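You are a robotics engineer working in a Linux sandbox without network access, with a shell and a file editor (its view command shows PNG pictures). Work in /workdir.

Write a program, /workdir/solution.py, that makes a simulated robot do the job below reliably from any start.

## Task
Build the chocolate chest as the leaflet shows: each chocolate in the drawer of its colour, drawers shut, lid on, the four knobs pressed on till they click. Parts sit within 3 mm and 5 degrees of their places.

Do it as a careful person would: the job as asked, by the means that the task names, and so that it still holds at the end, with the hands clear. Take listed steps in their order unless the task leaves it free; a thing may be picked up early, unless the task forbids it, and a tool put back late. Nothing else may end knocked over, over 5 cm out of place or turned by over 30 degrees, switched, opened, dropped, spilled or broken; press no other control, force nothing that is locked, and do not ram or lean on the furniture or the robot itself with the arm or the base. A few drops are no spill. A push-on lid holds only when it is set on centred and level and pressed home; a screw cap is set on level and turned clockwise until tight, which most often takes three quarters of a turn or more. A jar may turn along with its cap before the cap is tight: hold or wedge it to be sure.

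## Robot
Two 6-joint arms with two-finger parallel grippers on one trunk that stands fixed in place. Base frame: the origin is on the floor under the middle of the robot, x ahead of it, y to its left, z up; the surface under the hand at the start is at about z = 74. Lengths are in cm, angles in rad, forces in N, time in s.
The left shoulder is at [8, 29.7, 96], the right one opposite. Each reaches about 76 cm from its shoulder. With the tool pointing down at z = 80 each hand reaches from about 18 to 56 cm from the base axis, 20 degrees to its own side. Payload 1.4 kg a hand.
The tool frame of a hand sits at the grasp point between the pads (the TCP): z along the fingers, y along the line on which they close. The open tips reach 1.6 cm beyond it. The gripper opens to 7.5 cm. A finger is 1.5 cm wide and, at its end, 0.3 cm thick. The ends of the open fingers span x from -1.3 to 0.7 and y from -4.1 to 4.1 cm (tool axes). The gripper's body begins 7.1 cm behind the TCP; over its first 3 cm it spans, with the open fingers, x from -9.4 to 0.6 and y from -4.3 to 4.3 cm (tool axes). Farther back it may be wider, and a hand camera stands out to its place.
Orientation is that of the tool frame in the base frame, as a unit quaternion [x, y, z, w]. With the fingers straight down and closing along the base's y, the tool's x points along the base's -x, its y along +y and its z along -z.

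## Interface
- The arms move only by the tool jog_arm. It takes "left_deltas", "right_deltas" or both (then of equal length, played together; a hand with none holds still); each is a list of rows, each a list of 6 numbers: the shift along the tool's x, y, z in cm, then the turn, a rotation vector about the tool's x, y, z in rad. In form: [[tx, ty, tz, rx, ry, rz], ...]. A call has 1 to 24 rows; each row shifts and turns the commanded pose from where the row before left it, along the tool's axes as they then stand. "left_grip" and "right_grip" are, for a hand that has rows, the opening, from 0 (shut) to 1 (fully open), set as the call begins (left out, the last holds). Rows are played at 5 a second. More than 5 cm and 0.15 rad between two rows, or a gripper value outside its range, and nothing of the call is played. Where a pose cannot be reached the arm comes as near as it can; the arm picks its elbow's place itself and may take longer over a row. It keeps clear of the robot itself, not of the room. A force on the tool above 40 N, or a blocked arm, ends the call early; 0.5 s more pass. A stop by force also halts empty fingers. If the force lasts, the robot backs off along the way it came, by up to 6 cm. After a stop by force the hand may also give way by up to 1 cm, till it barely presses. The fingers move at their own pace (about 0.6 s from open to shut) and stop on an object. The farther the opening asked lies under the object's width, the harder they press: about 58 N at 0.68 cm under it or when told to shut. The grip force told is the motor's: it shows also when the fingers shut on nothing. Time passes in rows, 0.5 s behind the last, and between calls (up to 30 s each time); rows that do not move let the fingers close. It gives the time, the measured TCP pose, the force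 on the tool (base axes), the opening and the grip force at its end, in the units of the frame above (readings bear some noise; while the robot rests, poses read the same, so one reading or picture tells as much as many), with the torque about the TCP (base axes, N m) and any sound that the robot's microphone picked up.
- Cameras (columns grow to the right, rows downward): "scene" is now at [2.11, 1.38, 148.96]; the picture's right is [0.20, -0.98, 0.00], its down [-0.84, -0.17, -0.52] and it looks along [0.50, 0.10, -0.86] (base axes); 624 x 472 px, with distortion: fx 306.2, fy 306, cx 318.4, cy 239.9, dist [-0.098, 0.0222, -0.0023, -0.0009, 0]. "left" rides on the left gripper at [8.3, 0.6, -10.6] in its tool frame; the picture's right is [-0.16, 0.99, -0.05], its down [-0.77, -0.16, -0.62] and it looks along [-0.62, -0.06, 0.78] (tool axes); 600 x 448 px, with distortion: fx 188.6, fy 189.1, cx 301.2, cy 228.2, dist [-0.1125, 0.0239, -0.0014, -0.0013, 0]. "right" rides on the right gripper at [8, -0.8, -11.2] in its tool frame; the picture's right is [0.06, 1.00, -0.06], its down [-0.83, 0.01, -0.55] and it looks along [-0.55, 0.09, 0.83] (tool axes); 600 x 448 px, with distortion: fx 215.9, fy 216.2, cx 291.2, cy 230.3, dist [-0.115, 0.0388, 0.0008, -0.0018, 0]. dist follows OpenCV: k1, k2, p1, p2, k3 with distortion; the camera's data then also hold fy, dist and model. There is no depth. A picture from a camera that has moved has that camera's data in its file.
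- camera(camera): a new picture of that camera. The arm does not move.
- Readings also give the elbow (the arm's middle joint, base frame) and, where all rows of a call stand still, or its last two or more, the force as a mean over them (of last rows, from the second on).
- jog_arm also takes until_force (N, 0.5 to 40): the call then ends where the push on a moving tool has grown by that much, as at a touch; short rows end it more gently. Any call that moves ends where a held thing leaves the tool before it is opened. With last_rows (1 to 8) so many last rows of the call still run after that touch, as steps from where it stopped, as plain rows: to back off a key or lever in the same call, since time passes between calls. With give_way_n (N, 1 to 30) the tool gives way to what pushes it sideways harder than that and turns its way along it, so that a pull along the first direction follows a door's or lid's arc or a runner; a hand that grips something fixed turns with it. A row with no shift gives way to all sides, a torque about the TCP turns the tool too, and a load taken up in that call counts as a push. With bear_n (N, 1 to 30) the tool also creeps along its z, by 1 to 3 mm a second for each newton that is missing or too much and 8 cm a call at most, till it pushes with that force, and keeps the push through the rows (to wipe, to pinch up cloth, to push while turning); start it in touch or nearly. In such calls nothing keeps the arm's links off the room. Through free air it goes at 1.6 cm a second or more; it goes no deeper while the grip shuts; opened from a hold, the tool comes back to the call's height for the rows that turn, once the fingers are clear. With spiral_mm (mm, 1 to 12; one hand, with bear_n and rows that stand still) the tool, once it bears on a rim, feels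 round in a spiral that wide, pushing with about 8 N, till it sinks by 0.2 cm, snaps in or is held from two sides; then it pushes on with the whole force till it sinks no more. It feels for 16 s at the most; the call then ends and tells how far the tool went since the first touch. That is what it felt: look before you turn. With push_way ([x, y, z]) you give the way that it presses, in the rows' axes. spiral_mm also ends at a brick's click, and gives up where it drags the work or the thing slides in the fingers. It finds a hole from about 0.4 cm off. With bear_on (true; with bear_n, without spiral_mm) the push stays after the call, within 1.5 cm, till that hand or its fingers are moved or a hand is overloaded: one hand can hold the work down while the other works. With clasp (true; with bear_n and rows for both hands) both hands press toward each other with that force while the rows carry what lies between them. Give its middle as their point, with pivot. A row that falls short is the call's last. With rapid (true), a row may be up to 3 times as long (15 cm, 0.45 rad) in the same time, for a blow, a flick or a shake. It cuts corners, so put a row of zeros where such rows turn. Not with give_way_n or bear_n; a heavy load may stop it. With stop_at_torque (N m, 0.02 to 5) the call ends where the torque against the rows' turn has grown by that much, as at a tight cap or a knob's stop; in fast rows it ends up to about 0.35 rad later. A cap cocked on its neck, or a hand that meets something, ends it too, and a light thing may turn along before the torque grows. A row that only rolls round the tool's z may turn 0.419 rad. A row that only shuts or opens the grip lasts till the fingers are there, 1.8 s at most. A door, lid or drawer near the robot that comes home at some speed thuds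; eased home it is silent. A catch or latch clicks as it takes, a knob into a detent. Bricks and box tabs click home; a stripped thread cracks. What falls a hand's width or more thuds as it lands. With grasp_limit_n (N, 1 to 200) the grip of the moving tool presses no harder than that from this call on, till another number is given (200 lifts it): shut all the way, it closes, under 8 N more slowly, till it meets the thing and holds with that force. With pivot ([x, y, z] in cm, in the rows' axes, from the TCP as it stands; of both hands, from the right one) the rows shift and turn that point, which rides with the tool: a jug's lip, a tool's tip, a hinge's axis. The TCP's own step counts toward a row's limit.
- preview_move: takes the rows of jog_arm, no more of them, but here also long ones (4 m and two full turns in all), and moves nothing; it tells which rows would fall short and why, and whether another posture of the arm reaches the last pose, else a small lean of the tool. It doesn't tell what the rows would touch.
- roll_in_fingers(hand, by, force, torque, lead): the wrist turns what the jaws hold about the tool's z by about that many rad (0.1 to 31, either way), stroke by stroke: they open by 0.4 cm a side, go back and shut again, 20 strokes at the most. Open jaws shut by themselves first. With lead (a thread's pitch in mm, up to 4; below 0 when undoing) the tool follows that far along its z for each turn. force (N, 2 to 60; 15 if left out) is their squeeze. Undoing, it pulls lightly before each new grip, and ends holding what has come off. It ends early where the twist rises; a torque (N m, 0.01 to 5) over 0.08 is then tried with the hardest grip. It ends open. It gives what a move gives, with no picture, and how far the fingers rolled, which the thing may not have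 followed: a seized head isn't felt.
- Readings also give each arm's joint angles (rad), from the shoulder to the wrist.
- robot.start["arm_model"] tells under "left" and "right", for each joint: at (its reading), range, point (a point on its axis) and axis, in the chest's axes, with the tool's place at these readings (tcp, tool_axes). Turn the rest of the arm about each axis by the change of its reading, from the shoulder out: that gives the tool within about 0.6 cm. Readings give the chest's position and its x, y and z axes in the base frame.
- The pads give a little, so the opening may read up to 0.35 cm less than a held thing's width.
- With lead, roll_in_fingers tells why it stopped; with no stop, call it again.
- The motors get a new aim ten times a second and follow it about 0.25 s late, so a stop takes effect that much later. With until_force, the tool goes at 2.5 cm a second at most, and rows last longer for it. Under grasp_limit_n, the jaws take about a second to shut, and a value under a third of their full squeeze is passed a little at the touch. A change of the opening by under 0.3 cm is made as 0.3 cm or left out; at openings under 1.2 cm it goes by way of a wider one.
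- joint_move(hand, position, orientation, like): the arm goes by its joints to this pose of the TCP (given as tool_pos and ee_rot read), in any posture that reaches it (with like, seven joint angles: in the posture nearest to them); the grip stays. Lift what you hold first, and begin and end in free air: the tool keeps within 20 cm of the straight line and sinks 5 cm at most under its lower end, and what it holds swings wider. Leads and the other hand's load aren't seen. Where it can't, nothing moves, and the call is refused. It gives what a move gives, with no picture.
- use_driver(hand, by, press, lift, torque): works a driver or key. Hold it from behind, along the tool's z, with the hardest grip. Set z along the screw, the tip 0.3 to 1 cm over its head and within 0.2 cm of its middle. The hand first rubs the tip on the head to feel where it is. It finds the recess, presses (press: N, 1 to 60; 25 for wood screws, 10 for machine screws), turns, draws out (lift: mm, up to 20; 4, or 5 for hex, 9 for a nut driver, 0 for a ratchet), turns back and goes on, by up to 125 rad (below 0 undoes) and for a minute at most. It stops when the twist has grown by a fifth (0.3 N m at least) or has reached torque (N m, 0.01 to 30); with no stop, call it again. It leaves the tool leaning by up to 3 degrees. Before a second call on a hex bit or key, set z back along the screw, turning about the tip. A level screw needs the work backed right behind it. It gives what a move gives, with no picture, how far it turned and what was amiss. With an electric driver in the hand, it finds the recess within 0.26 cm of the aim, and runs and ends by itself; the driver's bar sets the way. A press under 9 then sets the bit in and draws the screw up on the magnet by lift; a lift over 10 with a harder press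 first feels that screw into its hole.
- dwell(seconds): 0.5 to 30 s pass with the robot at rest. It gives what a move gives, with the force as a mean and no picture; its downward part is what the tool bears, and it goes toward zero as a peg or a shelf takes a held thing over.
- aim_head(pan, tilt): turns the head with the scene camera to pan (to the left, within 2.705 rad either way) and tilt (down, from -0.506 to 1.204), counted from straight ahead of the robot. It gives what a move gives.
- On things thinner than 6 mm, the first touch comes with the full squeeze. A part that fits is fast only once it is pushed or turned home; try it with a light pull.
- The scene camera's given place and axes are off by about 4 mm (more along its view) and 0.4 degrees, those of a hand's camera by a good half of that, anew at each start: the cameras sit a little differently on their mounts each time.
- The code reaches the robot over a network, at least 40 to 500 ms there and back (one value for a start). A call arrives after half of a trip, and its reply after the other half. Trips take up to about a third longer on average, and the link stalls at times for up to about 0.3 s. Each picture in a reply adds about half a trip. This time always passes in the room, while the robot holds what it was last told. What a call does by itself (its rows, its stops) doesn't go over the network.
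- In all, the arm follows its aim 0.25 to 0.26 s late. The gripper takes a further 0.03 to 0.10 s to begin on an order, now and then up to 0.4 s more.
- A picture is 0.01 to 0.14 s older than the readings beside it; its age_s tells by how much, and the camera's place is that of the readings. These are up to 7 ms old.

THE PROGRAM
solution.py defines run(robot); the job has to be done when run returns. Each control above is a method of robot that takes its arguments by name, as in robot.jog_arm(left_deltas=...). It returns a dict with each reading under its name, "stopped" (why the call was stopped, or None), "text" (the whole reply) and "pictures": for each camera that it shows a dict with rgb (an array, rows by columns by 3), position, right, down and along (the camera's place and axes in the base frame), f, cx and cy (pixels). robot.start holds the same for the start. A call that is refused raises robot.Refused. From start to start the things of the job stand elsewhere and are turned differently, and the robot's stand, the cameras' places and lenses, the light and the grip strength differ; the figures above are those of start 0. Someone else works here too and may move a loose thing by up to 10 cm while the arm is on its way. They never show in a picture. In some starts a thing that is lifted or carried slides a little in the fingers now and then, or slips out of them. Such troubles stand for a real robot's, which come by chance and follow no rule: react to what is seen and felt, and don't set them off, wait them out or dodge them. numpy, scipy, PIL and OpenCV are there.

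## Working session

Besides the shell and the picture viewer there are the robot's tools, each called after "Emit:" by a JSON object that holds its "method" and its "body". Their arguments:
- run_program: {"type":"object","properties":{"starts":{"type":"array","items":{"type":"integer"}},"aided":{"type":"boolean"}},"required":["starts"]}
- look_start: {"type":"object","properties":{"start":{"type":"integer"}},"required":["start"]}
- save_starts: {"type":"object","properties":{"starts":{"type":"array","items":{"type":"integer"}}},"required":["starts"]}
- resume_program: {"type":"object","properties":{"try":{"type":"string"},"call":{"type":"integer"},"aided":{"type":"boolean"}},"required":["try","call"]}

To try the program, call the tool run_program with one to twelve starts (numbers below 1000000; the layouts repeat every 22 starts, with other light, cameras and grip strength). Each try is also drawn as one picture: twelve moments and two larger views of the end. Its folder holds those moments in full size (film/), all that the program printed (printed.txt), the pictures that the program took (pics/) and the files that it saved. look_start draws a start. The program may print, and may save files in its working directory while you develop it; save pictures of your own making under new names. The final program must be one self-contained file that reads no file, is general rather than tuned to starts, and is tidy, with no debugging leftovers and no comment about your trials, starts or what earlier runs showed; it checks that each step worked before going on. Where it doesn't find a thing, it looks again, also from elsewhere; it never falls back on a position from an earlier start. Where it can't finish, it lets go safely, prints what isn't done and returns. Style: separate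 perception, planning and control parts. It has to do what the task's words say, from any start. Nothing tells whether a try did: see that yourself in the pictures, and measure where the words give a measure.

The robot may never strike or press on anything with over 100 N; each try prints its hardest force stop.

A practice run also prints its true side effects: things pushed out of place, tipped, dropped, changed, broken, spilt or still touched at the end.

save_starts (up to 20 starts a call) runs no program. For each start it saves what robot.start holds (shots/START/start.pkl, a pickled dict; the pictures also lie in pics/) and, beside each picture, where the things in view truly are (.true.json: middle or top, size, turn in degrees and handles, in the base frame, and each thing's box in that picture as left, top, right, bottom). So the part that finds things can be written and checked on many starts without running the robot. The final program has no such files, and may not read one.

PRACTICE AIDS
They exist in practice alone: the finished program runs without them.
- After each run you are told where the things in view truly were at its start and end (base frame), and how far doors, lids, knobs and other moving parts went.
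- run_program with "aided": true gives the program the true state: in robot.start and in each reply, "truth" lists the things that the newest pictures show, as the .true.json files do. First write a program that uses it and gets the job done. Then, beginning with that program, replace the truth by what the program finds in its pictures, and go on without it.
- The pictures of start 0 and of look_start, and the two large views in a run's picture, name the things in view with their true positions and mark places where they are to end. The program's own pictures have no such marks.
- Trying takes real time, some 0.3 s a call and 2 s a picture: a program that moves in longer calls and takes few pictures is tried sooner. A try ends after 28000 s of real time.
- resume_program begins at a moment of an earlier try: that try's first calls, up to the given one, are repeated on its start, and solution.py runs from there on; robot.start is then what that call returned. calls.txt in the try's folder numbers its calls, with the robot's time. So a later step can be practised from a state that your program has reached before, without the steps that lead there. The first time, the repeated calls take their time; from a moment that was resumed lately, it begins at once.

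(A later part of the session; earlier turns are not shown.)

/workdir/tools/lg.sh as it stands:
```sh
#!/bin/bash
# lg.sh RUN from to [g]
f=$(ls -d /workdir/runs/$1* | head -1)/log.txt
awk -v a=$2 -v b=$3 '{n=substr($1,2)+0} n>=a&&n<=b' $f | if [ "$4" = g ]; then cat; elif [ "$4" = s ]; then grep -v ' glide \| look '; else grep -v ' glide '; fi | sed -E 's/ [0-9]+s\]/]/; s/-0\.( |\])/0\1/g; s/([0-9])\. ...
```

```bash
cd /workdir; cat src/j_*.py src/k_*.py
```

```text
# =============================================================================
# Control: soft joints with friction, steered by their readings and by sight
# =============================================================================

FRICTION = np.array([4, 1, 6, 6, 6, 5]) / 1000
SHOULDER_FRICTION_BY_LOAD = 0.0014
STOP_SCATTER = np.array([1.0, 1.5, 2.0, 2.0, 2.2, 2.0]) / 1000
RUN_UP = np.array([0, 12, -13, 14, 12, 12]) / 1000
STIFFNESS = np.array([80, 80, 80, 10, 10, 10]) * 100
JOINT_SETS = np.array(list(itertools.product((0.0, 1.0), repeat=6)))


def gauge(tool, points, axes, tolerance):
    """The matrix that turns a shift and turn of the tool into errors of points that it carries.

    The errors are taken along `axes`, in units of `tolerance` (for all, by axis or by point).
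    """
    return np.vstack([np.c_[axes.T, -axes.T @ skew(point - tool[:3, 3])] / allowed[:, None]
                      for point, allowed in zip(points, np.broadcast_to(tolerance, points.shape))]
                     + [np.eye(6)[3:] / 0.06])


def tool_gauge(tool, tolerance):
    return gauge(tool, apply(tool, [(0, -2, 1), (0, 2, 1), (-1, 0, -1)]), np.eye(3), tolerance)


def play(aims, **options):
    """Play motor aims, given for one arm or both, as rows; False if the robot stopped early."""
    robot = next(iter(aims)).robot
    reply = robot.jog_arm(**{arm.hand + "_deltas": arm.rows(aims[arm]) for arm in aims}, **options)
    for arm in aims:
        arm.take_in(reply)
        arm.aim = arm.q if reply["stopped"] else aims[arm][-1]
        pressed = abs(arm.aim - arm.q) > 0.003
        arm.belief.arms[arm.hand].play[pressed] = np.sign(arm.aim - arm.q)[pressed]
    for arm in aims:
        if reply["stopped"]:
            arm.restate()
    return not reply["stopped"]


def clasp(rest, forces):
    """Let arms push with given forces, without leaving their `rest` postures."""
    goals = {arm: q + jacobian(arm.hand, q)[:3].T @ forces[arm] / STIFFNESS for arm, q in rest.items()}
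    count = max(len(arm.steps(arm.aim, goal, 0.8)) for arm, goal in goals.items())
    return play({arm: [*np.linspace(arm.aim, goal, min(count, 22) + 1)[1:], goal]
                 for arm, goal in goals.items()})


class Arm:
    """One arm. It keeps the commanded pose, and learns how far each joint stops short of it."""

    def __init__(self, robot, belief, hand):
        self.robot, self.belief, self.hand = robot, belief, hand
        self.reply, self.aim, self.clicks = robot.start, self.q, 0
        self.bias, self.friction, self.way = np.zeros(6), FRICTION.copy(), np.zeros(6)
        self.restate()

    @property
    def q(self):
        return self.belief.arms[self.hand].q

    @property
    def gap(self):
        return self.belief.arms[self.hand].gap

    @property
    def tool(self):
        return self.belief.pose(self.hand)

    @property
    def force(self):
        return np.array(self.reply.get(self.hand + "_mean force", self.reply[self.hand + "_ft_force"]))

    def held(self):
        return [part for part in self.belief.located() if part.root().parent == self.hand]

    def take_in(self, reply):
        self.reply = reply
        self.clicks += any(line.startswith("heard") and ("snap" in line or "click" in line)
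                           for line in reply["text"].splitlines())
        self.belief.read(reply)

    def restate(self):
        """Set the commanded pose outright, so that program and robot agree on it."""
        T = forward(self.hand, np.clip(self.aim, JOINT_LOW + 0.01, JOINT_HIGH - 0.01))
        with suppress(self.robot.Refused):
            self.take_in(self.robot.joint_move(
                hand=self.hand, position=T[:3, 3].tolist(),
                orientation=Rotation.from_matrix(T[:3, :3]).as_quat().tolist()))

    def relax(self):
        """Drop what is left of the last command, and with it any push."""
        if self.send(self.steps(self.aim, self.q, 3.0)):
            self.restate()

    def rows(self, aims):
        poses = [forward(self.hand, q) for q in [self.aim, *aims]]
        return [untwist(inv(a) @ b).tolist() for a, b in zip(poses, poses[1:])]

    def send(self, aims, opening=None, **options):
        if opening is not None:
            options[self.hand + "_grip"] = float(np.clip(opening / FULLY_OPEN, 0, 1))
        return all(play({self: aims[first:first + 24]}, **options) for first in range(0, len(aims), 24))

    def steps(self, start, goal, step):
        """Even steps of the joints, each within `step` cm and the turn that a row allows."""
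        for count in itertools.count(int(abs(goal - start).max() / 0.14) + 1):
            aims = np.linspace(start, goal, count + 1)
            poses = [forward(self.hand, q) for q in aims]
            if (np.array([separation(a, b) for a, b in zip(poses, poses[1:])]) < (step, 0.13)).all():
                return list(aims[1:])

    def sweep(self, postures, opening=None, step=3.2):
        """Pass through postures; if the robot stops on the way, go on more slowly."""
        for posture_ in postures:
            for slower in (1, 2, 3):
                aims = self.steps(self.aim, posture_, step / slower)
                last = posture_ is postures[-1]
                if last:
                    aims[-1:] = [posture_ + ([self.aim, *aims][-2] - posture_) * k for k in (0.3, 0, 0)]
                if self.send(aims, opening):
                    break
            else:
                return False
        return self.arrived()

    def arrived(self):
        """The robot holds back from its own body without a word; the readings tell."""
        there = abs(self.aim - self.q).max() < 0.06
        if not there:
            self.relax()
        return there

    def travel(self, q, opening=None):
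        if abs(q - self.q).max() > 0.3:
            self.restate()
        held, back = self.held(), inv(self.tool)
        room = Room(self.belief, self.hand, dict.fromkeys(held))
        load = [(part.shape, back @ self.belief.pose(part)) for part in held]
        return self.sweep(room.route(self.q, q, max(self.gap, opening or 0), load), opening)

    def shut(self, squeeze):
        return self.send([self.aim], 0, grasp_limit_n=squeeze)

    def open(self, opening):
        return self.send([self.aim], min(opening, FULLY_OPEN))

    def motors(self, T):
        """Motor angles that truly bring the tool to T, with all known errors taken out."""
        q = self.belief.motors_for(self.hand, T, -0.02)
        if q is None:
            return None
        return q + self.belief[self.hand, "offset"] - self.belief.joint_error(self.hand, q)

    def lead(self, way):
        """How far the aim of each joint must be ahead of it to move it that way."""
        load = abs(gravity_torques(self.hand, self.q)) * np.eye(6)[1]
        return self.bias + way * (self.friction + SHOULDER_FRICTION_BY_LOAD * load)

    def follow(self, moves, **options):
        """Turn the joints by each row of `moves` in turn, leading them by friction and play."""
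        belief, taken_up = self.belief, self.belief.arms[self.hand].play
        way, furthest, aims = np.zeros(6), np.zeros(6), []
        for move in moves:
            turning = abs(move - furthest) > np.where(way == 0, 1e-5, 0.002)
            way = np.where(turning, np.sign(move - furthest), way)
            furthest = np.where((move - furthest) * way > 0, move, furthest)
            slack = -belief[self.hand, "play"] * (way - taken_up) * abs(way)
            aims += self.steps(aims[-1] if aims else self.aim, self.q + move + slack + self.lead(way), 4.5)
        self.way = way
        return self.send(aims + aims[-1:], **options)

    def glide(self, poses, step=0.6, care=None, **options):
        """Move the tool along straight lines.

        `care` is a gauge of the errors that matter. Joints whose move would add more scatter
        than it removes error stay where they are.
        """
        path = [U for a, b in zip([self.tool, *poses], poses) for U in straight(a, b, step, 0.1)]
        targets = [self.motors(T) for T in [self.tool, *path]]
        if any(q is None for q in targets):
            return False
        moves = np.array(targets[1:]) - targets[0]
        active, wanted = self.choose_joints(moves, care)
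        moves += np.outer(np.linspace(0, 1, len(moves) + 1)[1:], wanted - moves[-1])
        return self.follow(moves * active, **options)

    def nudge(self, T, care):
        """A small move. Most joints would stick and then jump, so they take a run-up."""
        start, goal = self.motors(self.tool), self.motors(T)
        if start is None or goal is None:
            return False
        active, wanted = self.choose_joints(np.array([goal - start]), care)
        return self.follow([wanted - RUN_UP * active * k for k in (1, 1, 0.5, 0)])

    def choose_joints(self, moves, care):
        J = (tool_gauge(self.tool, 0.1) if care is None else care) @ jacobian(
            self.hand, self.q + moves[-1] + self.belief[self.hand, "offset"])
        needed, choices = abs(moves).max(axis=0) > 0.02, []
        for active in JOINT_SETS[(JOINT_SETS >= needed).all(axis=1)]:
            wanted = moves[-1] * active
            wanted += np.linalg.solve((J * active).T @ (J * active) + np.eye(6) * 300,
                                      (J * active).T @ J @ (moves[-1] - wanted))
            miss = np.sum((J @ (wanted - moves[-1])) ** 2) + np.sum((J * active * STOP_SCATTER) ** 2)
            choices.append((miss + 1e3 * (not active.any()), active, wanted))
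        return min(choices, key=lambda choice: choice[0])[1:]

    def learn_friction(self, start):
        """After a move through free air: see how far the joints have stopped short."""
        error = (self.aim - self.q - self.lead(self.way)).clip(-0.012, 0.012) * abs(self.way)
        error *= (abs(self.q - start) > 0.0012) | (error * self.way > 0) | (RUN_UP != 0)
        self.bias = (self.bias + 0.4 * error).clip(-0.015, 0.015)
        self.friction = (self.friction + 0.15 * error * self.way).clip(FRICTION - 0.004, 0.015)

    def miss(self, T, care):
        """The largest error by a gauge, between the tool and T."""
        tool = self.tool
        return abs(care @ np.r_[T[:3, 3] - tool[:3, 3], rot_log(T[:3, :3] @ tool[:3, :3].T)]).max()

    def trim(self, T, care, tries=4):
        """Correct by the readings till the tool is at T, as the gauge has it."""
        for _ in range(tries):
            start, near = self.q, separation(self.tool, T)[0] < 0.8
            if self.miss(T, care) < 1 or not (
                    (self.nudge(T, care) if near else self.glide([T], 1.0)) and self.arrived()):
                break
            self.learn_friction(start)
        return self.miss(T, care) < 1


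# =============================================================================
# Skills: looking, picking up and setting down
# =============================================================================

SQUEEZE = {"chocolate": 1.5, "sides": 6.0, "ends": 1.0, "faces": 6.0}
OVERVIEW = dict(pan=0.25, tilt=0.95)


class Trouble(Exception):
    """A step did not work out; it may be tried again."""


class Worker:
    def __init__(self, robot):
        self.robot, self.belief = robot, Belief(robot.start)
        self.lenses = {hand: Lens(robot.start["pictures"][hand]) for hand in HANDS}
        self.arms = {hand: Arm(robot, self.belief, hand) for hand in HANDS}
        add = self.belief.add_part
        self.carcass, self.lid, self.shelf = add("carcass"), add("lid"), add("shelf")
        self.drawers = {flavour: add("drawer", flavour) for flavour in FLAVOURS}
        self.divider, self.stand = add("divider"), add("stand")
        self.chocolates = {flavour: add("chocolate", flavour) for flavour in FLAVOURS}
        self.knobs = [add("knob") for _ in BAYS]
        self.table, self.home, self.calibrated, self.failed_grasps = None, None, set(), []

    # Looking

    def view(self, camera):
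        shot = self.robot.camera(camera=camera)["pictures"][camera]
        if camera not in self.lenses:
            self.lenses[camera] = Lens(shot)
        return View(self.belief, camera, self.lenses[camera], shot)

    def look(self, arm, *focus):
        view = self.view(arm.hand)
        track(view, focus)
        return view

    def search(self, view):
        """Look in a view for all parts whose place is not known."""
        for part in self.belief.parts:
            if part.located or part is self.stand:
                continue
            if part is self.divider and not self.stand.located:
                if find(view, part, self.table, height=STAND_FLOOR):
                    self.place_stand()
            else:
                find(view, part, self.table)

    def place_stand(self):
        T = self.divider.local
        self.belief.put(self.stand, None, pose(T[:3, 3] * (1, 1, 0), rot_z(yaw_of(T))), np.zeros(6))

    def survey(self):
        view = self.view("scene")
        if self.table is None:
            self.table = table_outline(view)
        loose = [part for part in self.belief.located() if part.parent is None]
        track(view, loose)
        for part in loose:
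            if view.denies(part) and view.fits[part].shown > 0.8:
                part.located = False
        self.search(view)
        return view

    def locate(self, part):
        """Look for a part till it is found: from the head, then from the hands."""
        if part.located:
            return
        self.park()
        self.survey()
        for x, y in ((55, 10), (55, 35), (35, 45), (30, 15), (35, -15), (55, -15)):
            if part.located:
                return
            arm = self.use("left" if y > 0 else "right")
            q = plan_view(self.belief, arm.hand, np.array([x, y, self.belief.table]), 28)
            if q is not None and arm.travel(q):
                self.search(self.look(arm))
        if not part.located:
            raise Trouble(f"the {part.name} is not to be seen")

    def go(self, arm, tool, opening=None):
        q = posture(self.belief, arm.hand, tool, 0.0)
        if q is None or not arm.travel(q, opening):
            raise Trouble(f"the {arm.hand} hand does not get to its place")

    def park(self, hands=HANDS):
        for hand in hands:
            if abs(self.arms[hand].q - PARKED[hand]).max() > 0.1:
                self.arms[hand].travel(PARKED[hand])

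    def use(self, hand):
        self.park([other(hand)])
        if hand not in self.calibrated:
            self.calibrated.add(hand)
            self.calibrate(self.arms[hand])
        return self.arms[hand]

    def calibrate(self, arm):
        """Look at the large parts from unlike postures, which shows the arm's own errors."""
        belief, seen = self.belief, []
        track_fingers(self.view(arm.hand))
        targets = sorted((part for part in belief.located() if part.shape.radius > 4), key=lambda part: (
            norm(belief.pose(part)[:2, 3] - (42, ARM_BASE[arm.hand][1] / 2)) - 4 * part.shape.radius))
        for distance, room_needed in ((30, 7), (26, 5), (22, 3.5), (20, 3), (20, 3)):
            for part in targets:
                middle = apply(belief.pose(part), Z * part.shape.high[2] * 0.8)
                q = plan_view(belief, arm.hand, middle, distance, seen, room_needed)
                if q is not None:
                    seen.append(q)
                    arm.travel(q, FULLY_OPEN)
                    track_fingers(self.look(arm))
                    break

    def inspect(self, part, distance=18, along=None, unlike=()):
        """A close look at a part, with the nearer hand."""
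        middle = apply(self.belief.pose(part), part.shape.middle)
        arm = self.use("left" if middle[1] > -8 else "right")
        q = plan_view(self.belief, arm.hand, middle, distance, unlike, 1.5, along)
        if q is not None:
            arm.travel(q, FULLY_OPEN)
        return self.look(arm, part)

    # Handling

    def pick(self, part, hand, grasp):
        belief, arm = self.belief, self.use(hand)
        planned, opening = belief.pose(part), opening_for(grasp, belief.scale)
        for distance in (7, 2.5):
            target = belief.pose(part) @ tool_in_part(grasp, belief.scale)
            q = posture(belief, hand, backed_off(target, distance), 0.01)
            if q is None:
                continue
            arm.travel(q, opening)
            if self.look(arm, part).denies(part):
                part.located = False
                raise Trouble(f"the {part.name} is not where it was")
            if (np.array(separation(planned, belief.pose(part))) > (1.5, 0.25)).any():
                raise Trouble(f"the {part.name} lies otherwise than planned for")
        if part is self.divider and part.local[2, 3] > STAND_FLOOR / 2 and part.parent is None:
            self.place_stand()
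        target = belief.pose(part) @ tool_in_part(grasp, belief.scale)
        if separation(arm.tool, target)[0] > 5 or not (
                arm.trim(target, tool_gauge(target, 0.15)) or arm.trim(target, tool_gauge(target, 0.35))):
            self.failed_grasps.append((hand, grasp))
            raise Trouble(f"the hand does not get to the {part.name}")
        arm.shut(SQUEEZE.get(part.kind, SQUEEZE.get(grasp.style, 200)))
        self.take_hold(arm, part, grasp)
        self.lift(arm, planned[:3, :3] @ grasp.lean @ planned[2, :3])
        self.check_hold(arm, part, self.look(arm, part))

    def lift(self, arm, up):
        """Raise the hand; if the part sticks, pull harder by aiming higher."""
        start = arm.tool
        for height in (2.5, 3.5, 4.5, 6.0):
            reachable = [T for k in (1, 0.7, 0.4) if arm.motors(T := shifted(start, up * height * k)) is not None]
            arm.glide(reachable[:1] or [start])
            if arm.tool[2, 3] > start[2, 3] + 1.0:
                break

    def take_hold(self, arm, part, grasp):
        """The pads centre the part and lay its faces flat against them."""
        belief = self.belief
        belief.attach(part, arm.hand)
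        belief.loosen(part, (0.06, 0.3, 0.06, 0.08, 0.02, 0.08))
        lever, closing = part.local[:3, :3] @ grasp.point * belief.scale, part.local[:3, :3] @ grasp.axes[:, 1]
        J = np.array([[*Y, *np.cross(lever, Y)], [0, 0, 0, *X], [0, 0, 0, *Z]])
        error = np.r_[PAD_MIDDLE - part.local[1, 3] - lever[1], np.cross(closing, Y)[::2]]
        flat = 0.025 if grasp.style in ("round", "ends") else 0.005
        information = np.diag(np.array([0.04, flat, flat]) ** -2)
        belief.update(belief.columns(part, J), information, information @ error)
        arm.grasp = settled(grasp)

    def check_hold(self, arm, part, view):
        least = 0.5 if part is self.lid else 0.45 * arm.grasp.width * self.belief.scale
        if arm.gap < least:
            part.located, part.parent = False, None
            raise Trouble(f"the {part.name} is not in the hand")
        if view.denies(part) and view.fits[part].fill < 0.85 and not track_part(view, part, 1.5):
            raise Trouble(f"the {part.name} has shifted in the hand")

    def let_go(self, arm, part, parent, local, spare=None, way=None):
        self.belief.put(part, parent, local, (ON_TABLE if parent is None else ANY_WAY) * 0.12)
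        arm.open(arm.gap + (spare or arm.grasp.spare))
        for distance in (3, 2):
            if arm.glide([backed_off(arm.tool, distance, way)], step=1.0):
                break

    def set_down(self, arm, part, T):
        belief = self.belief
        for height in (2.0, 1.2, 0.6):
            q = posture(belief, arm.hand, shifted(T, Z * height) @ inv(part.local), 0.01)
            if q is not None:
                arm.travel(q)
                break
        self.check_hold(arm, part, self.look(arm, part))
        above = shifted(T, Z * 0.4) @ inv(part.local)
        arm.trim(above, gauge(above, apply(T, part.shape.boxes[0]), np.eye(3), (0.3, 0.3, 0.12)))
        arm.glide([shifted(above, -Z * 0.5)], step=0.3)
        now = belief.pose(part)
        self.let_go(arm, part, None, pose((*now[:2, 3], T[2, 3] - belief.table),
                                          rot_z(yaw_of(now @ inv(T))) @ T[:3, :3]))
        if self.look(arm, part).denies(part):
            part.located = False

    def stations(self, part):
        belief = self.belief
        if part is self.divider:
            return []
        zone = work_zone(self.home, belief.scale)[:0 if part is self.carcass else None]
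        yaws = np.arange(12) * math.pi / 6
        return [(pose((*spot, belief.table), rot_z(yaw)), cost)
                for spot, cost in free_spots(belief, part, self.table, zone) for yaw in yaws]

    def put_aside(self, arm, part):
        """Set a held part down in a free place, if there is one within reach."""
        for T, _ in self.stations(part):
            if grasp_cost(Room(self.belief, arm.hand, {part: T}, False), arm.grasp, T, 0.1) is not None:
                return self.set_down(arm, part, T)

    def fetch(self, part, end_cost):
        """Get a part into a hand with a grasp that `end_cost` accepts; gives the arm."""
        if part.located and part.parent in HANDS:
            arm = self.arms[part.parent]
            if end_cost(arm.hand, arm.grasp) is None:
                raise Trouble(f"the {part.name} is held the wrong way")
            return self.use(arm.hand)
        for _ in range(5):
            self.locate(part)
            if part.kind == "drawer" and part.facing < FACING_SURE:
                self.inspect(part, along=self.belief.pose(part)[:3, 1])
            hands = [hand for hand in HANDS if not self.arms[hand].held()]
            leg = plan_transfer(self.belief, part, hands, end_cost, self.stations(part), self.failed_grasps)
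            if leg is None:
                raise Trouble(f"no way to grasp the {part.name}")
            hand, grasp, station = leg
            self.pick(part, hand, grasp)
            if station is None:
                return self.arms[hand]
            self.set_down(self.arms[hand], part, station)
        raise Trouble(f"the {part.name} does not come to hand")

    def move(self, part, places):
        """Move a part over the table to one of some places (pose, cost)."""
        rooms = {(hand, i): Room(self.belief, hand, {part: T}, False)
                 for hand in HANDS for i, (T, _) in enumerate(places)}

        def best_place(hand, grasp):
            for i, (T, toll) in enumerate(places):
                cost = grasp_cost(rooms[hand, i], grasp, T, 0.1)
                if cost is not None:
                    return cost + toll, T
            return None, None

        arm = self.fetch(part, lambda hand, grasp: best_place(hand, grasp)[0])
        self.set_down(arm, part, best_place(arm.hand, arm.grasp)[1])
```

```bash
cd /workdir; cat src/l_*.py src/m_*.py; cat tools/sub.py tools/ov.py dev/lib2.py
```

```text
# =============================================================================
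# Skills 2: fitting parts into the chest
# =============================================================================

class Fitter(Worker):
    def place_on(self, parent, local):
        return self.belief.pose(parent) @ self.belief.scaled(local)

    def watch(self, arm, part, *others):
        view = self.look(arm, part, *others, self.carcass)
        if part.parent == arm.hand:
            self.check_hold(arm, part, view)
        if view.denies(self.carcass) and not track_part(view, self.carcass, 2.0):
            raise Trouble("the chest is not where it was")
        return view

    def look_from_side(self, arm, plate):
        """A hand sees a plate that it holds only edge on, so the other hand looks at its face."""
        helper, T = self.arms[other(arm.hand)], self.belief.pose(plate)
        q = plan_view(self.belief, helper.hand, T[:3, 3] + Z, 29, along=T[:3, 0])
        if q is not None and helper.travel(q, FULLY_OPEN):
            self.belief.loosen(plate, freedom(plate) * 0.3)
            self.look(helper, plate, self.carcass)
        self.park([helper.hand])

    def steer(self, arm, part, parent, local, points, step):
        """Move, look and correct till points of the held part are where `local` puts them."""
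        def goal():
            place = self.place_on(parent, local)
            tool = place @ inv(part.local)
            return tool, gauge(tool, apply(place, points * self.belief.scale),
                               self.belief.pose(parent)[:3, :3], step.tolerance)

        chest = self.belief.pose(self.carcass)
        for _ in range(4 if step.free else 2):
            tool, care = goal()
            if step.free:
                arm.trim(tool, care * 1.2)
            else:
                arm.glide([tool], step=0.35, care=care)
            self.watch(arm, part, parent)
            if arm.miss(*goal()) < 1:
                return True
            if separation(chest, self.belief.pose(self.carcass))[0] > 0.35:
                return False
        return step.free and arm.miss(*goal()) < 2.5

    def insert(self, part, parent, seat):
        """Fetch a part and guide it into its seat; where it catches, draw back and aim anew."""
        belief, way = self.belief, WAYS_IN[part.kind]
        seating = plan_seating(belief, part, self.place_on(parent, seat))
        arm = self.fetch(part, lambda hand, grasp: seating(hand, grasp)[0])
        turn = seating(arm.hand, arm.grasp)[1]
        points = apply(inv(turn), way.points)

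        def tool_at(step):
            return self.place_on(parent, seat @ step.offset @ turn) @ inv(part.local)

        self.go(arm, tool_at(way.stages[0]))
        for step_aside in (0, 1, -1, 2, -2):
            self.watch(arm, part, parent)
            if part is self.divider:
                self.look_from_side(arm, part)
            if part.kind == "knob":
                self.back_chest(parent)
            aim, arm.clicks = seat @ pose(way.doubt * step_aside), 0
            if all(self.steer(arm, part, parent, aim @ step.offset @ turn, points, step)
                   for step in way.stages[1:]) or arm.clicks:
                if part.kind != "knob" or self.press_home(arm):
                    break
            arm.glide([tool_at(step) for step in way.stages[1::-1]])
        else:
            raise Trouble(f"the {part.name} does not go in")
        short = inv(self.place_on(parent, seat)) @ belief.pose(part)
        rest = pose(short[:3, 3] * (0, part.kind == "drawer", 0), rot_z(yaw_of(turn)))
        self.let_go(arm, part, parent, belief.scaled(seat) @ rest, way.spare, way.retreat)
        self.watch(arm, part, parent)

    def back_chest(self, drawer):
        """Set the right hand's fingertips against the back wall, behind a drawer's peg."""
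        arm, (x, _, z) = self.arms["right"], apply(drawer.local, PEG[:3, 3] * self.belief.scale)
        axes = rot_y(rad(15)) @ tool_axes(QUARTER, rad(-25))

        def tool(gap):
            tips = pose((x, BACK_WALL * self.belief.scale + gap, z), axes)
            return self.belief.pose(self.carcass) @ tips @ pose((-0.6, 0, -FINGER_TIP))

        if separation(arm.tool, tool(0))[0] > 1.5:
            self.go(arm, tool(1.5), 4.5)
        self.look(arm, self.carcass)
        arm.glide([tool(-0.05)], step=0.4)
        self.look(arm, self.carcass)

    def press_home(self, arm):
        """Press the knob against the backing hand, ever harder till it clicks."""
        backer, push = self.arms["right"], self.belief.pose(self.carcass)[:3, 1]
        rest = {arm: arm.q, backer: backer.q}
        for force in (4, 7, 10, 14, 18, 23, 29):
            if arm.clicks or not clasp(rest, {arm: push * force, backer: -push * force}):
                break
        clasp(rest, dict.fromkeys(rest, np.zeros(3)))
        return arm.clicks > 0

    def shut_drawer(self, drawer, bay):
        """Push on the front with both fingertips, one on either side of the peg."""
        belief, arm = self.belief, self.use("left")
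        pusher = pose(PEG[:3, 3] * belief.scale, tool_axes(QUARTER, rad(44))) @ pose((0.6, 0, -FINGER_TIP))
        overlook = pose((0, -3.5, 9.5), tool_axes(QUARTER, rad(15)))
        for beyond in (0.15, 0.3, 0.45):
            self.go(arm, belief.pose(drawer) @ shifted(pusher, -1.2 * Y))
            arm.open(2.0)
            tool = self.place_on(self.carcass, bay) @ shifted(pusher, beyond * Y)
            arm.glide([tool], step=0.35, care=tool_gauge(tool, 0.3))
            belief.put(drawer, self.carcass, belief.scaled(bay), ON_RUNNERS * 0.2)
            arm.glide([self.place_on(self.carcass, bay) @ T
                       for T in (shifted(pusher, (0, -1.5, 3.0)), overlook)], step=1.5)
            if self.watch(arm, drawer).confirms(drawer) and drawer.local[1, 3] > bay[1, 3] - 0.15:
                return
        raise Trouble(f"the {drawer.name} does not shut")


# =============================================================================
# The job
# =============================================================================

class Builder(Fitter):
    def prepare(self):
        for hand in HANDS:
            self.arms[hand].sweep([PARKED[hand]])
        self.robot.aim_head(**OVERVIEW)
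        votes = read_leaflet(self.survey())
        self.order = max(votes, key=votes.get)
        for hand in HANDS:
            self.use(hand)

    def make_room(self):
        """Have the chest stand at its building place, with nothing else near its front."""
        belief, chest = self.belief, self.carcass
        self.locate(chest)
        if self.home is None:
            self.home = plan_home(belief, chest, self.table)
        self.home[2, 3] = belief.table
        astray = (np.array(separation(belief.pose(chest), self.home)) > (2.5, 0.2)).any()
        astray &= self.lid.parent is not chest
        for part in in_the_way(belief, chest, self.home if astray else belief.pose(chest)):
            self.move(part, self.stations(part))
        if astray:
            self.move(chest, [(self.home, 0)])

    def steps(self):
        """What the leaflet shows, in its order: each part, what it goes on, and its seat there."""
        chest, rows = self.carcass, []
        for bays in ((1, 0), (3, 2)):
            drawers = [(self.drawers[self.order[bay]], chest, BAYS[bay]) for bay in bays]
            rows.append(drawers + [(self.chocolates[d.flavour], d, CUP) for d, _, _ in drawers])
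        return [(self.divider, chest, SEATS["divider"]), *rows[0], (self.shelf, chest, SEATS["shelf"]),
                *rows[1], (self.lid, chest, SEATS["lid"]),
                *[(knob, self.drawers[self.order[bay]], PEG) for knob, bay in zip(self.knobs, (1, 0, 3, 2))]]

    def fit(self, part, parent, seat):
        self.make_room()
        if part.parent is not parent or not part.located:
            self.insert(part, parent, seat)
        if part.kind == "drawer":
            self.shut_drawer(part, seat)

    def recover(self):
        """Empty the hands and see anew where everything is."""
        for arm in self.arms.values():
            for part in arm.held():
                if part.parent == arm.hand:
                    self.put_aside(arm, part)
        self.park()
        self.survey()

    def persist(self, part, parent, seat, tries=6):
        for attempt in range(tries):
            try:
                if attempt:
                    self.recover()
                return self.fit(part, parent, seat)
            except Trouble as trouble:
                print(f"{trouble}; trying again")
        raise Trouble(f"the {part.name} could not be fitted")
def sub(f,a,b,n=1):
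    import glob
    f=glob.glob('/workdir/src/%s*'%f)[0] if '/' not in f else f
    s=open(f).read();assert a in s,(f,a[:80]);open(f,'w').write(s.replace(a,b) if n==0 else s.replace(a,b,n))
def between(f,a,b,new):
    import glob
    f=glob.glob('/workdir/src/%s*'%f)[0] if '/' not in f else f
    s=open(f).read();i=s.index(a);j=s.index(b,i+1) if b else len(s);open(f,'w').write(s[:i]+new+s[j:])
# ov.py RUN zoom size cols calls...   -> /tmp/ov.png
exec(open('/workdir/dev/lib2.py').read())
run=sorted(glob.glob('/workdir/runs/%s*'%sys.argv[1]))[0];zoom=float(sys.argv[2]);size=int(sys.argv[3]);cols=int(sys.argv[4])
ims=[]
js={f:json.load(open(f)) for f in sorted(glob.glob(run+'/pics/*.json'))}
for c in sys.argv[5:]:
    raw=c.endswith('r');c=int(c.rstrip('r'))
    d=pickle.load(open(run+'/ov/%03d.pkl'%c,'rb'));cam,gain,told,mat,gap,items=d[:6]
    cands=[f for f in js if cam in os.path.basename(f) and norm(np.array(js[f]['position'])-told[:3,3])<0.05]
    if len(d)>6:f=min(cands,key=lambda f:abs(int(cv2.imread(f[:-4]+'png').sum(dtype='i8'))-d[6]))
    else:f=min(cands,key=lambda f:abs(int(os.path.basename(f)[:3])-c*1.2))
    shot=dict(js[f]);shot['rgb']=cv2.imread(f[:-4]+'png')[...,::-1];shot.setdefault('f',shot.get('fx'))
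    L=Lens(shot);L.gain=gain;img=L.develop(shot['rgb'])
    v=cv2.resize(np.clip(img[...,::-1],0,255).astype('u1'),None,fx=zoom,fy=zoom,interpolation=cv2.INTER_CUBIC)
    placed=[(gripper_shape(round(max(gap,0)*50)/50) if isinstance(k,str) else shape_of(*k),T,s) for k,T,s,*_ in items]
    cen=L.centre;best=1e9
    if placed:
        st=Stage(L,placed,mat)
        for i,(k,T,s,good,fitted,foc) in enumerate(items):
            o=st.outline(i,5/zoom+1)
            if foc and placed[i][0].radius<best:best=placed[i][0].radius;cen=L.project(apply(T,placed[i][0].middle))
            col=(255,255,0) if good else (0,0,255) if fitted else (0,255,255)
            if not raw:
              for u in o.pixels:
                u=np.round((u+.5)*zoom-.5).astype(int);v[u[1]:u[1]+1+(zoom>2),u[0]:u[0]+1+(zoom>2)]=col
    if size:
        x0,y0=(np.clip(cen-size/2,0,np.array(L.size)-size)*zoom).astype(int);v=v[y0:y0+int(size*zoom),x0:x0+int(size*zoom)]
    v=np.ascontiguousarray(v[::-1,::-1] if cam!='scene' else v);cv2.putText(v,'%d %s'%(c,os.path.basename(f)[:-5]),(3,14),0,0.5,(0,255,255),1);ims.append(v)
grid(ims,cols,'/tmp/ov.png')
import os
os.environ['OPENBLAS_NUM_THREADS']='1'
import pickle,glob,json,time,sys
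for f in sorted(glob.glob('/workdir/src/*.py')): exec(compile(open(f).read(),f,'exec'))
exec(compile(open('/workdir/dev/aid.py').read(),'/workdir/dev/aid.py','exec'))
def from_truth(s):
    st=pickle.load(open('/workdir/shots/%d/start.pkl'%s,'rb'));B=Belief(st);seen=[];P={}
    tr=[]
    for f in sorted(glob.glob('/workdir/shots/%d/pics/*.true.json'%s)):
        t=json.load(open(f));tr+=t.get('things',t) if isinstance(t,dict) else t
    B['scale'][0]=truth_scale(tr);L=parse_truth(tr);B['table'][0]=np.median([T[2,3] for k,T,t in L])
    for k,T,t in L:
        if (k,t['centre']) in seen:continue
        seen.append((k,t['centre']));p=B.add_part(*k.split()[::-1]);P[k if k!='knob' else 'knob%d'%sum(a=='knob' for a,_ in seen)]=p
        T=T.copy();T[2,3]=STAND_FLOOR*(k=='divider');B.put(p,None,T,np.zeros(6))
        if k=='divider':P['stand']=B.add_part('stand');B.put(P['stand'],None,shifted(T,-Z*STAND_FLOOR),np.zeros(6))
    for h in HANDS:B.arms[h].q=PARKED[h]
    return B,P
TABLE=np.array([[16,-42],[95,-42],[95,75],[16,75]],'f4')
def load_ck(run,name):
    run=sorted(glob.glob('/workdir/runs/%s*'%run))[0]
    t=[l for l in open(run+'/log.txt') if l.strip().endswith('CHECKPOINT '+name)][-1];t=float(t.split()[1][:-2])
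    class U(pickle.Unpickler):
        def persistent_load(s,n):return globals()[n]
    for f in sorted(glob.glob('/workdir/ck/*.pkl'),key=lambda f:(round(abs(float(os.path.basename(f).split('_')[0])-t)-.01),abs(os.path.getmtime(f)-os.path.getmtime(run+'/log.txt')))):
        job,n,_=U(open(f,'rb')).load()
        if n==name:
            for p in job.belief.parts:p.shape=shape_of(p.kind,p.flavour)
            return job
```

```bash
cd /workdir; sed -i 's|f=$(ls -d /workdir/runs/$1\* .*|if [ -d /workdir/runs/$1 ]; then f=/workdir/runs/$1/log.txt; else f=$(ls -d /workdir/runs/$1* \| head -1)/log.txt; fi|' tools/lg.sh; for s in 0 1 3 4 5 6 8 9 10 11; do echo "== $s"; grep -h "PRINT\|REFUSED\|STOP" runs/038_start$s/log.txt | cut -c1-120; done; grep -h " gap " runs/038*/log.txt | awk '{print $4,$6,$7}' | sort -k2 -n | uniq -c | awk '{printf "%s/%s/%s ", $2,$3,$4}'
```

```text
== 0
[927 1385s] PRINT DONE
== 1
[59 117s] STOP stopped in row 3 (left hand): the held thing left the tool; the commanded pose is now the measured one
[64 125s] PRINT the green drawer is not in the hand; trying again
[148 273s] PRINT the divider lies otherwise than planned for; trying again
[154 286s] PRINT the divider lies otherwise than planned for; trying again
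[154 286s] PRINT the divider could not be fitted
== 3
[455 788s] PRINT the shelf does not go in; trying again
[580 988s] PRINT the shelf does not go in; trying again
[711 1199s] PRINT the shelf does not go in; trying again
[711 1199s] PRINT the shelf could not be fitted
== 4
[76 125s] STOP stopped in row 5 (right hand): the held thing left the tool; the commanded pose is now the measured one
[79 130s] PRINT the knob is not in the hand; trying again
[738 1173s] PRINT the right hand does not get to its place; trying again
[766 1216s] PRINT the right hand does not get to its place; trying again
[794 1258s] PRINT the right hand does not get to its place; trying again
[794 1258s] PRINT the knob could not be fitted
== 5
[44 91s] PRINT the carcass is not where it was; trying again
[436 750s] PRINT the shelf does not go in; trying again
[565 951s] PRINT the shelf does not go in; trying again
[689 1139s] PRINT the shelf does not go in; trying again
[689 1139s] PRINT the shelf could not be fitted
== 6
[3 4s] STOP stopped in row 6 (left hand): the arm was blocked; the commanded pose is now the measured one
[5 6s] STOP stopped in row 3 (left hand): the arm was blocked (forearm on something outside); the commanded pose is now 
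[7 8s] STOP stopped in row 3 (left hand): the arm was blocked (forearm on something outside); the commanded pose is now 
[29 46s] STOP stopped in row 14 (left hand): the arm was blocked; the commanded pose is now the measured one
[31 48s] STOP stopped in row 4 (left hand): the arm was blocked; the commanded pose is now the measured one
[33 51s] STOP stopped in row 7 (left hand): the arm was blocked; the commanded pose is now the measured one
[75 118s] STOP stopped in row 4 (left hand): the arm was blocked; the commanded pose is now the measured one
[77 120s] STOP stopped in row 5 (left hand): the arm was blocked; the commanded pose is now the measured one
[79 124s] STOP stopped in row 11 (left hand): the arm was blocked (forearm on something outside); the commanded pose is 
[105 161s] STOP stopped in row 3 (left hand): the arm was blocked (forearm on something outside); the commanded pose is 
[107 163s] STOP stopped in row 4 (left hand): the arm was blocked; the commanded pose is now the measured one
[109 165s] STOP stopped in row 5 (left hand): the arm was blocked; the commanded pose is now the measured one
[157 232s] STOP stopped in row 11 (left hand): the arm was blocked; the commanded pose is now the measured one
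[190 281s] STOP stopped in row 3 (left hand): the arm was blocked; the commanded pose is now the measured one
[192 283s] STOP stopped in row 5 (left hand): the arm was blocked; the commanded pose is now the measured one
[194 286s] STOP stopped in row 5 (left hand): the arm was blocked; the commanded pose is now the measured one
[322 473s] STOP stopped in row 22 (left hand): the arm was blocked; the commanded pose is now the measured one
[324 475s] STOP stopped in row 4 (left hand): the arm was blocked; the commanded pose is now the measured one
[326 478s] STOP stopped in row 4 (left hand): the arm was blocked; the commanded pose is now the measured one
[365 528s] STOP stopped in row 4 (left hand): the arm was blocked; the commanded pose is now the measured one
[613 866s] STOP stopped in row 24 (left hand): the arm was blocked; the commanded pose is now the measured one
[615 868s] STOP stopped in row 5 (left hand): the arm was blocked (forearm on something outside); the commanded pose is 
[617 870s] STOP stopped in row 4 (left hand): the arm was blocked (forearm on something outside); the commanded pose is 
[662 932s] STOP stopped in row 3 (left hand): the arm was blocked; the commanded pose is now the measured one
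[664 934s] STOP stopped in row 3 (left hand): the arm was blocked; the commanded pose is now the measured one
[666 936s] STOP stopped in row 4 (left hand): the arm was blocked; the commanded pose is now the measured one
[670 939s] STOP stopped in row 3 (left hand): the arm was blocked; the commanded pose is now the measured one
[672 941s] STOP stopped in row 4 (left hand): the arm was blocked; the commanded pose is now the measured one
[674 943s] STOP stopped in row 3 (left hand): the arm was blocked; the commanded pose is now the measured one
[676 944s] PRINT the hand does not get to the knob; trying again
[677 946s] STOP stopped in row 3 (left hand): the arm was blocked; the commanded pose is now the measured one
[679 948s] STOP stopped in row 4 (left hand): the arm was blocked; the commanded pose is now the measured one
[681 950s] STOP stopped in row 7 (left hand): the arm was blocked (forearm on something outside); the commanded pose is 
[783 1086s] STOP stopped in row 23 (left hand): the arm was blocked; the commanded pose is now the measured one
[785 1089s] STOP stopped in row 5 (left hand): the arm was blocked; the commanded pose is now the measured one
[787 1091s] STOP stopped in row 6 (left hand): the arm was blocked; the commanded pose is now the measured one
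[825 1148s] PRINT the hand does not get to the knob; trying again
[827 1154s] STOP stopped in row 20 (left hand): the arm was blocked; the commanded pose is now the measured one
[829 1156s] STOP stopped in row 4 (left hand): the arm was blocked (forearm on something outside); the commanded pose is
[831 1158s] STOP stopped in row 4 (left hand): the arm was blocked; the commanded pose is now the measured one
[922 1297s] STOP stopped in row 23 (left hand): the arm was blocked; the commanded pose is now the measured one
[924 1299s] STOP stopped in row 3 (left hand): the arm was blocked; the commanded pose is now the measured one
[993 1401s] STOP stopped in row 21 (left hand): the arm was blocked (forearm on something outside); the commanded pose i
[995 1403s] STOP stopped in row 3 (left hand): the arm was blocked (forearm on something outside); the commanded pose is
[1004 1416s] PRINT DONE
== 8
[124 172s] STOP stopped in row 3 (left hand): the arm was blocked (forearm on something outside); the commanded pose is 
[126 174s] STOP stopped in row 3 (left hand): the arm was blocked; the commanded pose is now the measured one
[128 177s] STOP stopped in row 4 (left hand): the arm was blocked; the commanded pose is now the measured one
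[139 192s] STOP stopped in row 7 (left hand): the held thing left the tool; the commanded pose is now the measured one
[141 193s] PRINT the divider is not in the hand; trying again
[143 198s] STOP stopped in row 14 (left hand): the arm was blocked; the commanded pose is now the measured one
[145 200s] STOP stopped in row 3 (left hand): the arm was blocked; the commanded pose is now the measured one
[147 203s] STOP stopped in row 8 (left hand): the arm was blocked; the commanded pose is now the measured one
[149 204s] PRINT no way to grasp the divider; trying again
[150 206s] STOP stopped in row 3 (left hand): the arm was blocked (forearm on something outside); the commanded pose is 
[153 208s] PRINT no way to grasp the divider; trying again
[153 208s] PRINT the divider could not be fitted
== 9
[308 452s] PRINT the shelf is not in the hand; trying again
[332 490s] PRINT the shelf is not to be seen; trying again
[356 529s] PRINT the shelf is not to be seen; trying again
[356 529s] PRINT the shelf could not be fitted
== 10
[83 129s] STOP stopped in row 5 (left hand): the held thing left the tool; the commanded pose is now the measured one
[87 133s] PRINT the carcass is not in the hand; trying again
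[170 270s] PRINT the divider is not where it was; trying again
[194 315s] PRINT the divider is not to be seen; trying again
[194 315s] PRINT the divider could not be fitted
== 11
[119 171s] PRINT the hand does not get to the divider; trying again
[408 593s] PRINT the green chocolate is not where it was; trying again
[678 956s] PRINT the purple drawer does not shut; trying again
[703 999s] PRINT the carcass is not to be seen; trying again
[727 1039s] PRINT the carcass is not to be seen; trying again
[727 1039s] PRINT the purple drawer could not be fitted
0.07/0.18/53.3 0.25/0.26/55.2 0.26/0.26/9.3 0.28/0.26/9.4 1.12/0.26/5.2 0.34/0.28/5.7 0.23/0.29/52.7 0.23/0.29/54.8 0.32/0.29/6.7 0.32/0.29/6.9 0.22/0.3/50.1 0.23/0.3/59.0 0.25/0.32/58.0 0.26/0.33/54.3 0.27/0.33/55.3 0.27/0.33/55.5 0.28/0.33/50.5 0.28/0.33/55.6 0.28/0.33/60.3 0.57/0.66/54.1 0.57/0.66/54.9 0.57/0.66/55.2 0.58/0.66/58.9 0.58/0.66/59.5 0.63/0.72/57.8 0.64/0.74/54.3 0.65/0.74/50.0 0.66/0.75/56.1 0.67/0.76/55.9 1.48/1.57/58.7 1.51/1.57/49.7 1.6/1.69/57.8 1.6/1.69/58.0 1.6/1.69/58.3 1.6/1.69/58.4 1.6/1.69/58.5 1.63/1.74/53.9 1.63/1.74/54.0 1.66/1.74/53.7 1.66/1.74/54.1 1.66/1.74/54.3 1.66/1.74/54.7 1.65/1.76/50.4 1.66/1.78/60.0 1.67/1.78/56.3 1.68/1.78/55.8 1.68/1.78/56.0 1.67/1.79/55.8 1.67/1.79/56.0 1.67/1.79/56.4 1.69/1.79/56.1 2.41/2.48/4.1 2.48/2.48/1.6 2.38/2.49/5.7 2.4/2.49/6.4 2.42/2.49/5.9 2.41/2.51/6.2 2.45/2.51/4.1 2.46/2.51/3.1 2.48/2.51/3.5 2.5/2.51/1.9 2.52/2.51/1.2 2.45/2.52/4.1 2.62/2.71/5.4 2.65/2.71/3.9 2.65/2.71/4.4 2.65/2.71/4.6 2.69/2.71/2.2 2.71/2.71/2.1 2.73/2.71/0.8 2.66/2.78/12.5 2.69/2.78/5.6 2.75/2.78/4.1 2.78/2.78/1.4 2.66/2.79/12.2 2.75/2.79/4.4 2.81/2.8/1.2 2.74/2.81/4.0 2.76/2.81/3.7 2.77/2.81/2.4 2.77/2.81/2.5 2.82/2.81/0.9 2.67/2.85/6.1 2.73/2.85/5.9 2.86/2.85/1.5 2.83/2.86/1.8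 2.86/2.86/1.1 3.27/3.28/52.7 3.44/3.58/57.7 3.62/3.68/54.2 3.63/3.78/56.1 4.79/4.86/10.2 4.82/4.86/7.2 4.85/4.86/4.1 4.85/4.86/4.3 4.85/4.86/5.2 4.8/4.87/9.2 4.78/4.92/21.5 4.87/4.92/5.8 5.25/5.3/10.2 5.25/5.3/6.7 5.25/5.3/7.7 5.25/5.3/8.6 5.25/5.31/6.7 5.27/5.31/6.0 5.27/5.31/6.8 5.41/5.44/7.2 5.38/5.45/9.4 5.41/5.45/6.2 5.44/5.45/4.8 5.44/5.45/5.1 5.45/5.51/9.1 5.48/5.51/4.0 5.43/5.52/9.9 5.45/5.52/9.2 5.46/5.52/6.8 5.38/5.57/22.1 5.48/5.58/4.4 5.53/5.59/6.7 5.54/5.59/6.7 5.5/5.6/10.1 5.52/5.6/7.5 
```

```bash
cd /workdir; tools/lg.sh 038_start3 100 150 s; tools/lg.sh 038_start5 95 129 s
```

```text
[103] PICK divider left faces [0 -2.3 2.7] 42 0 at [50 62] 5
[113] gap 0.28 of 0.26 9.4 force [-1.1 -0.57 0.15]
[138] STEER divider [-0.3 4.1] True [-0.2 0.2 0.8] [0.2 0.1 0.7] F [-1 0 0]
[140] STEER divider [-0.3 2.9] True [0.9 -0.7 -0.8] [0.4 -0.6 -0.2] F [-1 0 1]
[142] STEER divider [-0.25 0.6] True [0.1 0.4 1.4] [-0.5 0.5 1.8] F [-1 0 1]
[144] STEER divider [0.1 0.5] True [0.4 -1.5 -1.3] [0 -1.4 -0.2] F [-1 1 2]
[146] STEER divider [0.1 -0.2] True [0.9 1.3 4.2] [0.3 1.3 4.3] F [-3 2 5]
[149] INSERTED divider [0.1 0.1 0.5 -0.1 0.8 -0.1]
[150] CHECKPOINT 0
[117] STEER divider [-0.3 4.1] True [-0.2 0.1 1.1] [-0.5 0.1 1.1] F [0 0 -1]
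[119] STEER divider [-0.3 2.9] True [-0.2 0.3 0.3] [0 0.4 0.8] F [0 0 1]
[121] STEER divider [-0.25 0.6] True [-0.3 -1.4 -0.8] [0.1 -1.4 -0.2] F [0 0 0]
[123] STEER divider [0.1 0.5] True [-0.1 -1.8 -1] [0.2 -1.8 -0.4] F [-2 1 5]
[125] STEER divider [0.1 -0.2] True [-0.1 0.1 5] [0.3 0.1 5] F [-2 1 5]
[128] INSERTED divider [-0.1 -0.1 0 0.1 0.3 0.5]
[129] CHECKPOINT 0
[129] PICK blue drawer left sides [0 2.5 1.7] 15 0 at [58 33] 93
```

```bash
cd /workdir; ls runs/038_start6 runs/038_start6/film | head -40; ls shots; tools/lg.sh 038_start6 0 12 g | cut -c1-220
```

```text
runs/038_start6:
calls.txt
film
film.png
log.txt
ov
pics
printed.txt
solution.py

runs/038_start6/film:
00_0s.png
01_43s.png
02_98s.png
03_157s.png
04_245s.png
05_380s.png
06_526s.png
07_681s.png
08_840s.png
09_1003s.png
10_1221s.png
11_1416s.png
0
1
10
108
11
12
121
13
130
14
143
15
152
16
165
17
174
18
187
19
196
2
20
209
21
218
22
23
231
24
240
25
3
33
4
42
44
45
5
55
6
64
7
77
8
86
9
99
[3] STOP stopped in row 6 (left hand): the arm was blocked; the commanded pose is now the measured one
[4] TEXT stops so far: 1
[5] STOP stopped in row 3 (left hand): the arm was blocked (forearm on something outside); the commanded pose is now the measured one
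[6] TEXT stops so far: 2
[7] STOP stopped in row 3 (left hand): the arm was blocked (forearm on something outside); the commanded pose is now the measured one
[8] TEXT stops so far: 3
[9] TEXT stops so far: 3
[10] TEXT stops so far: 3
[11] SURVEY missing []
```

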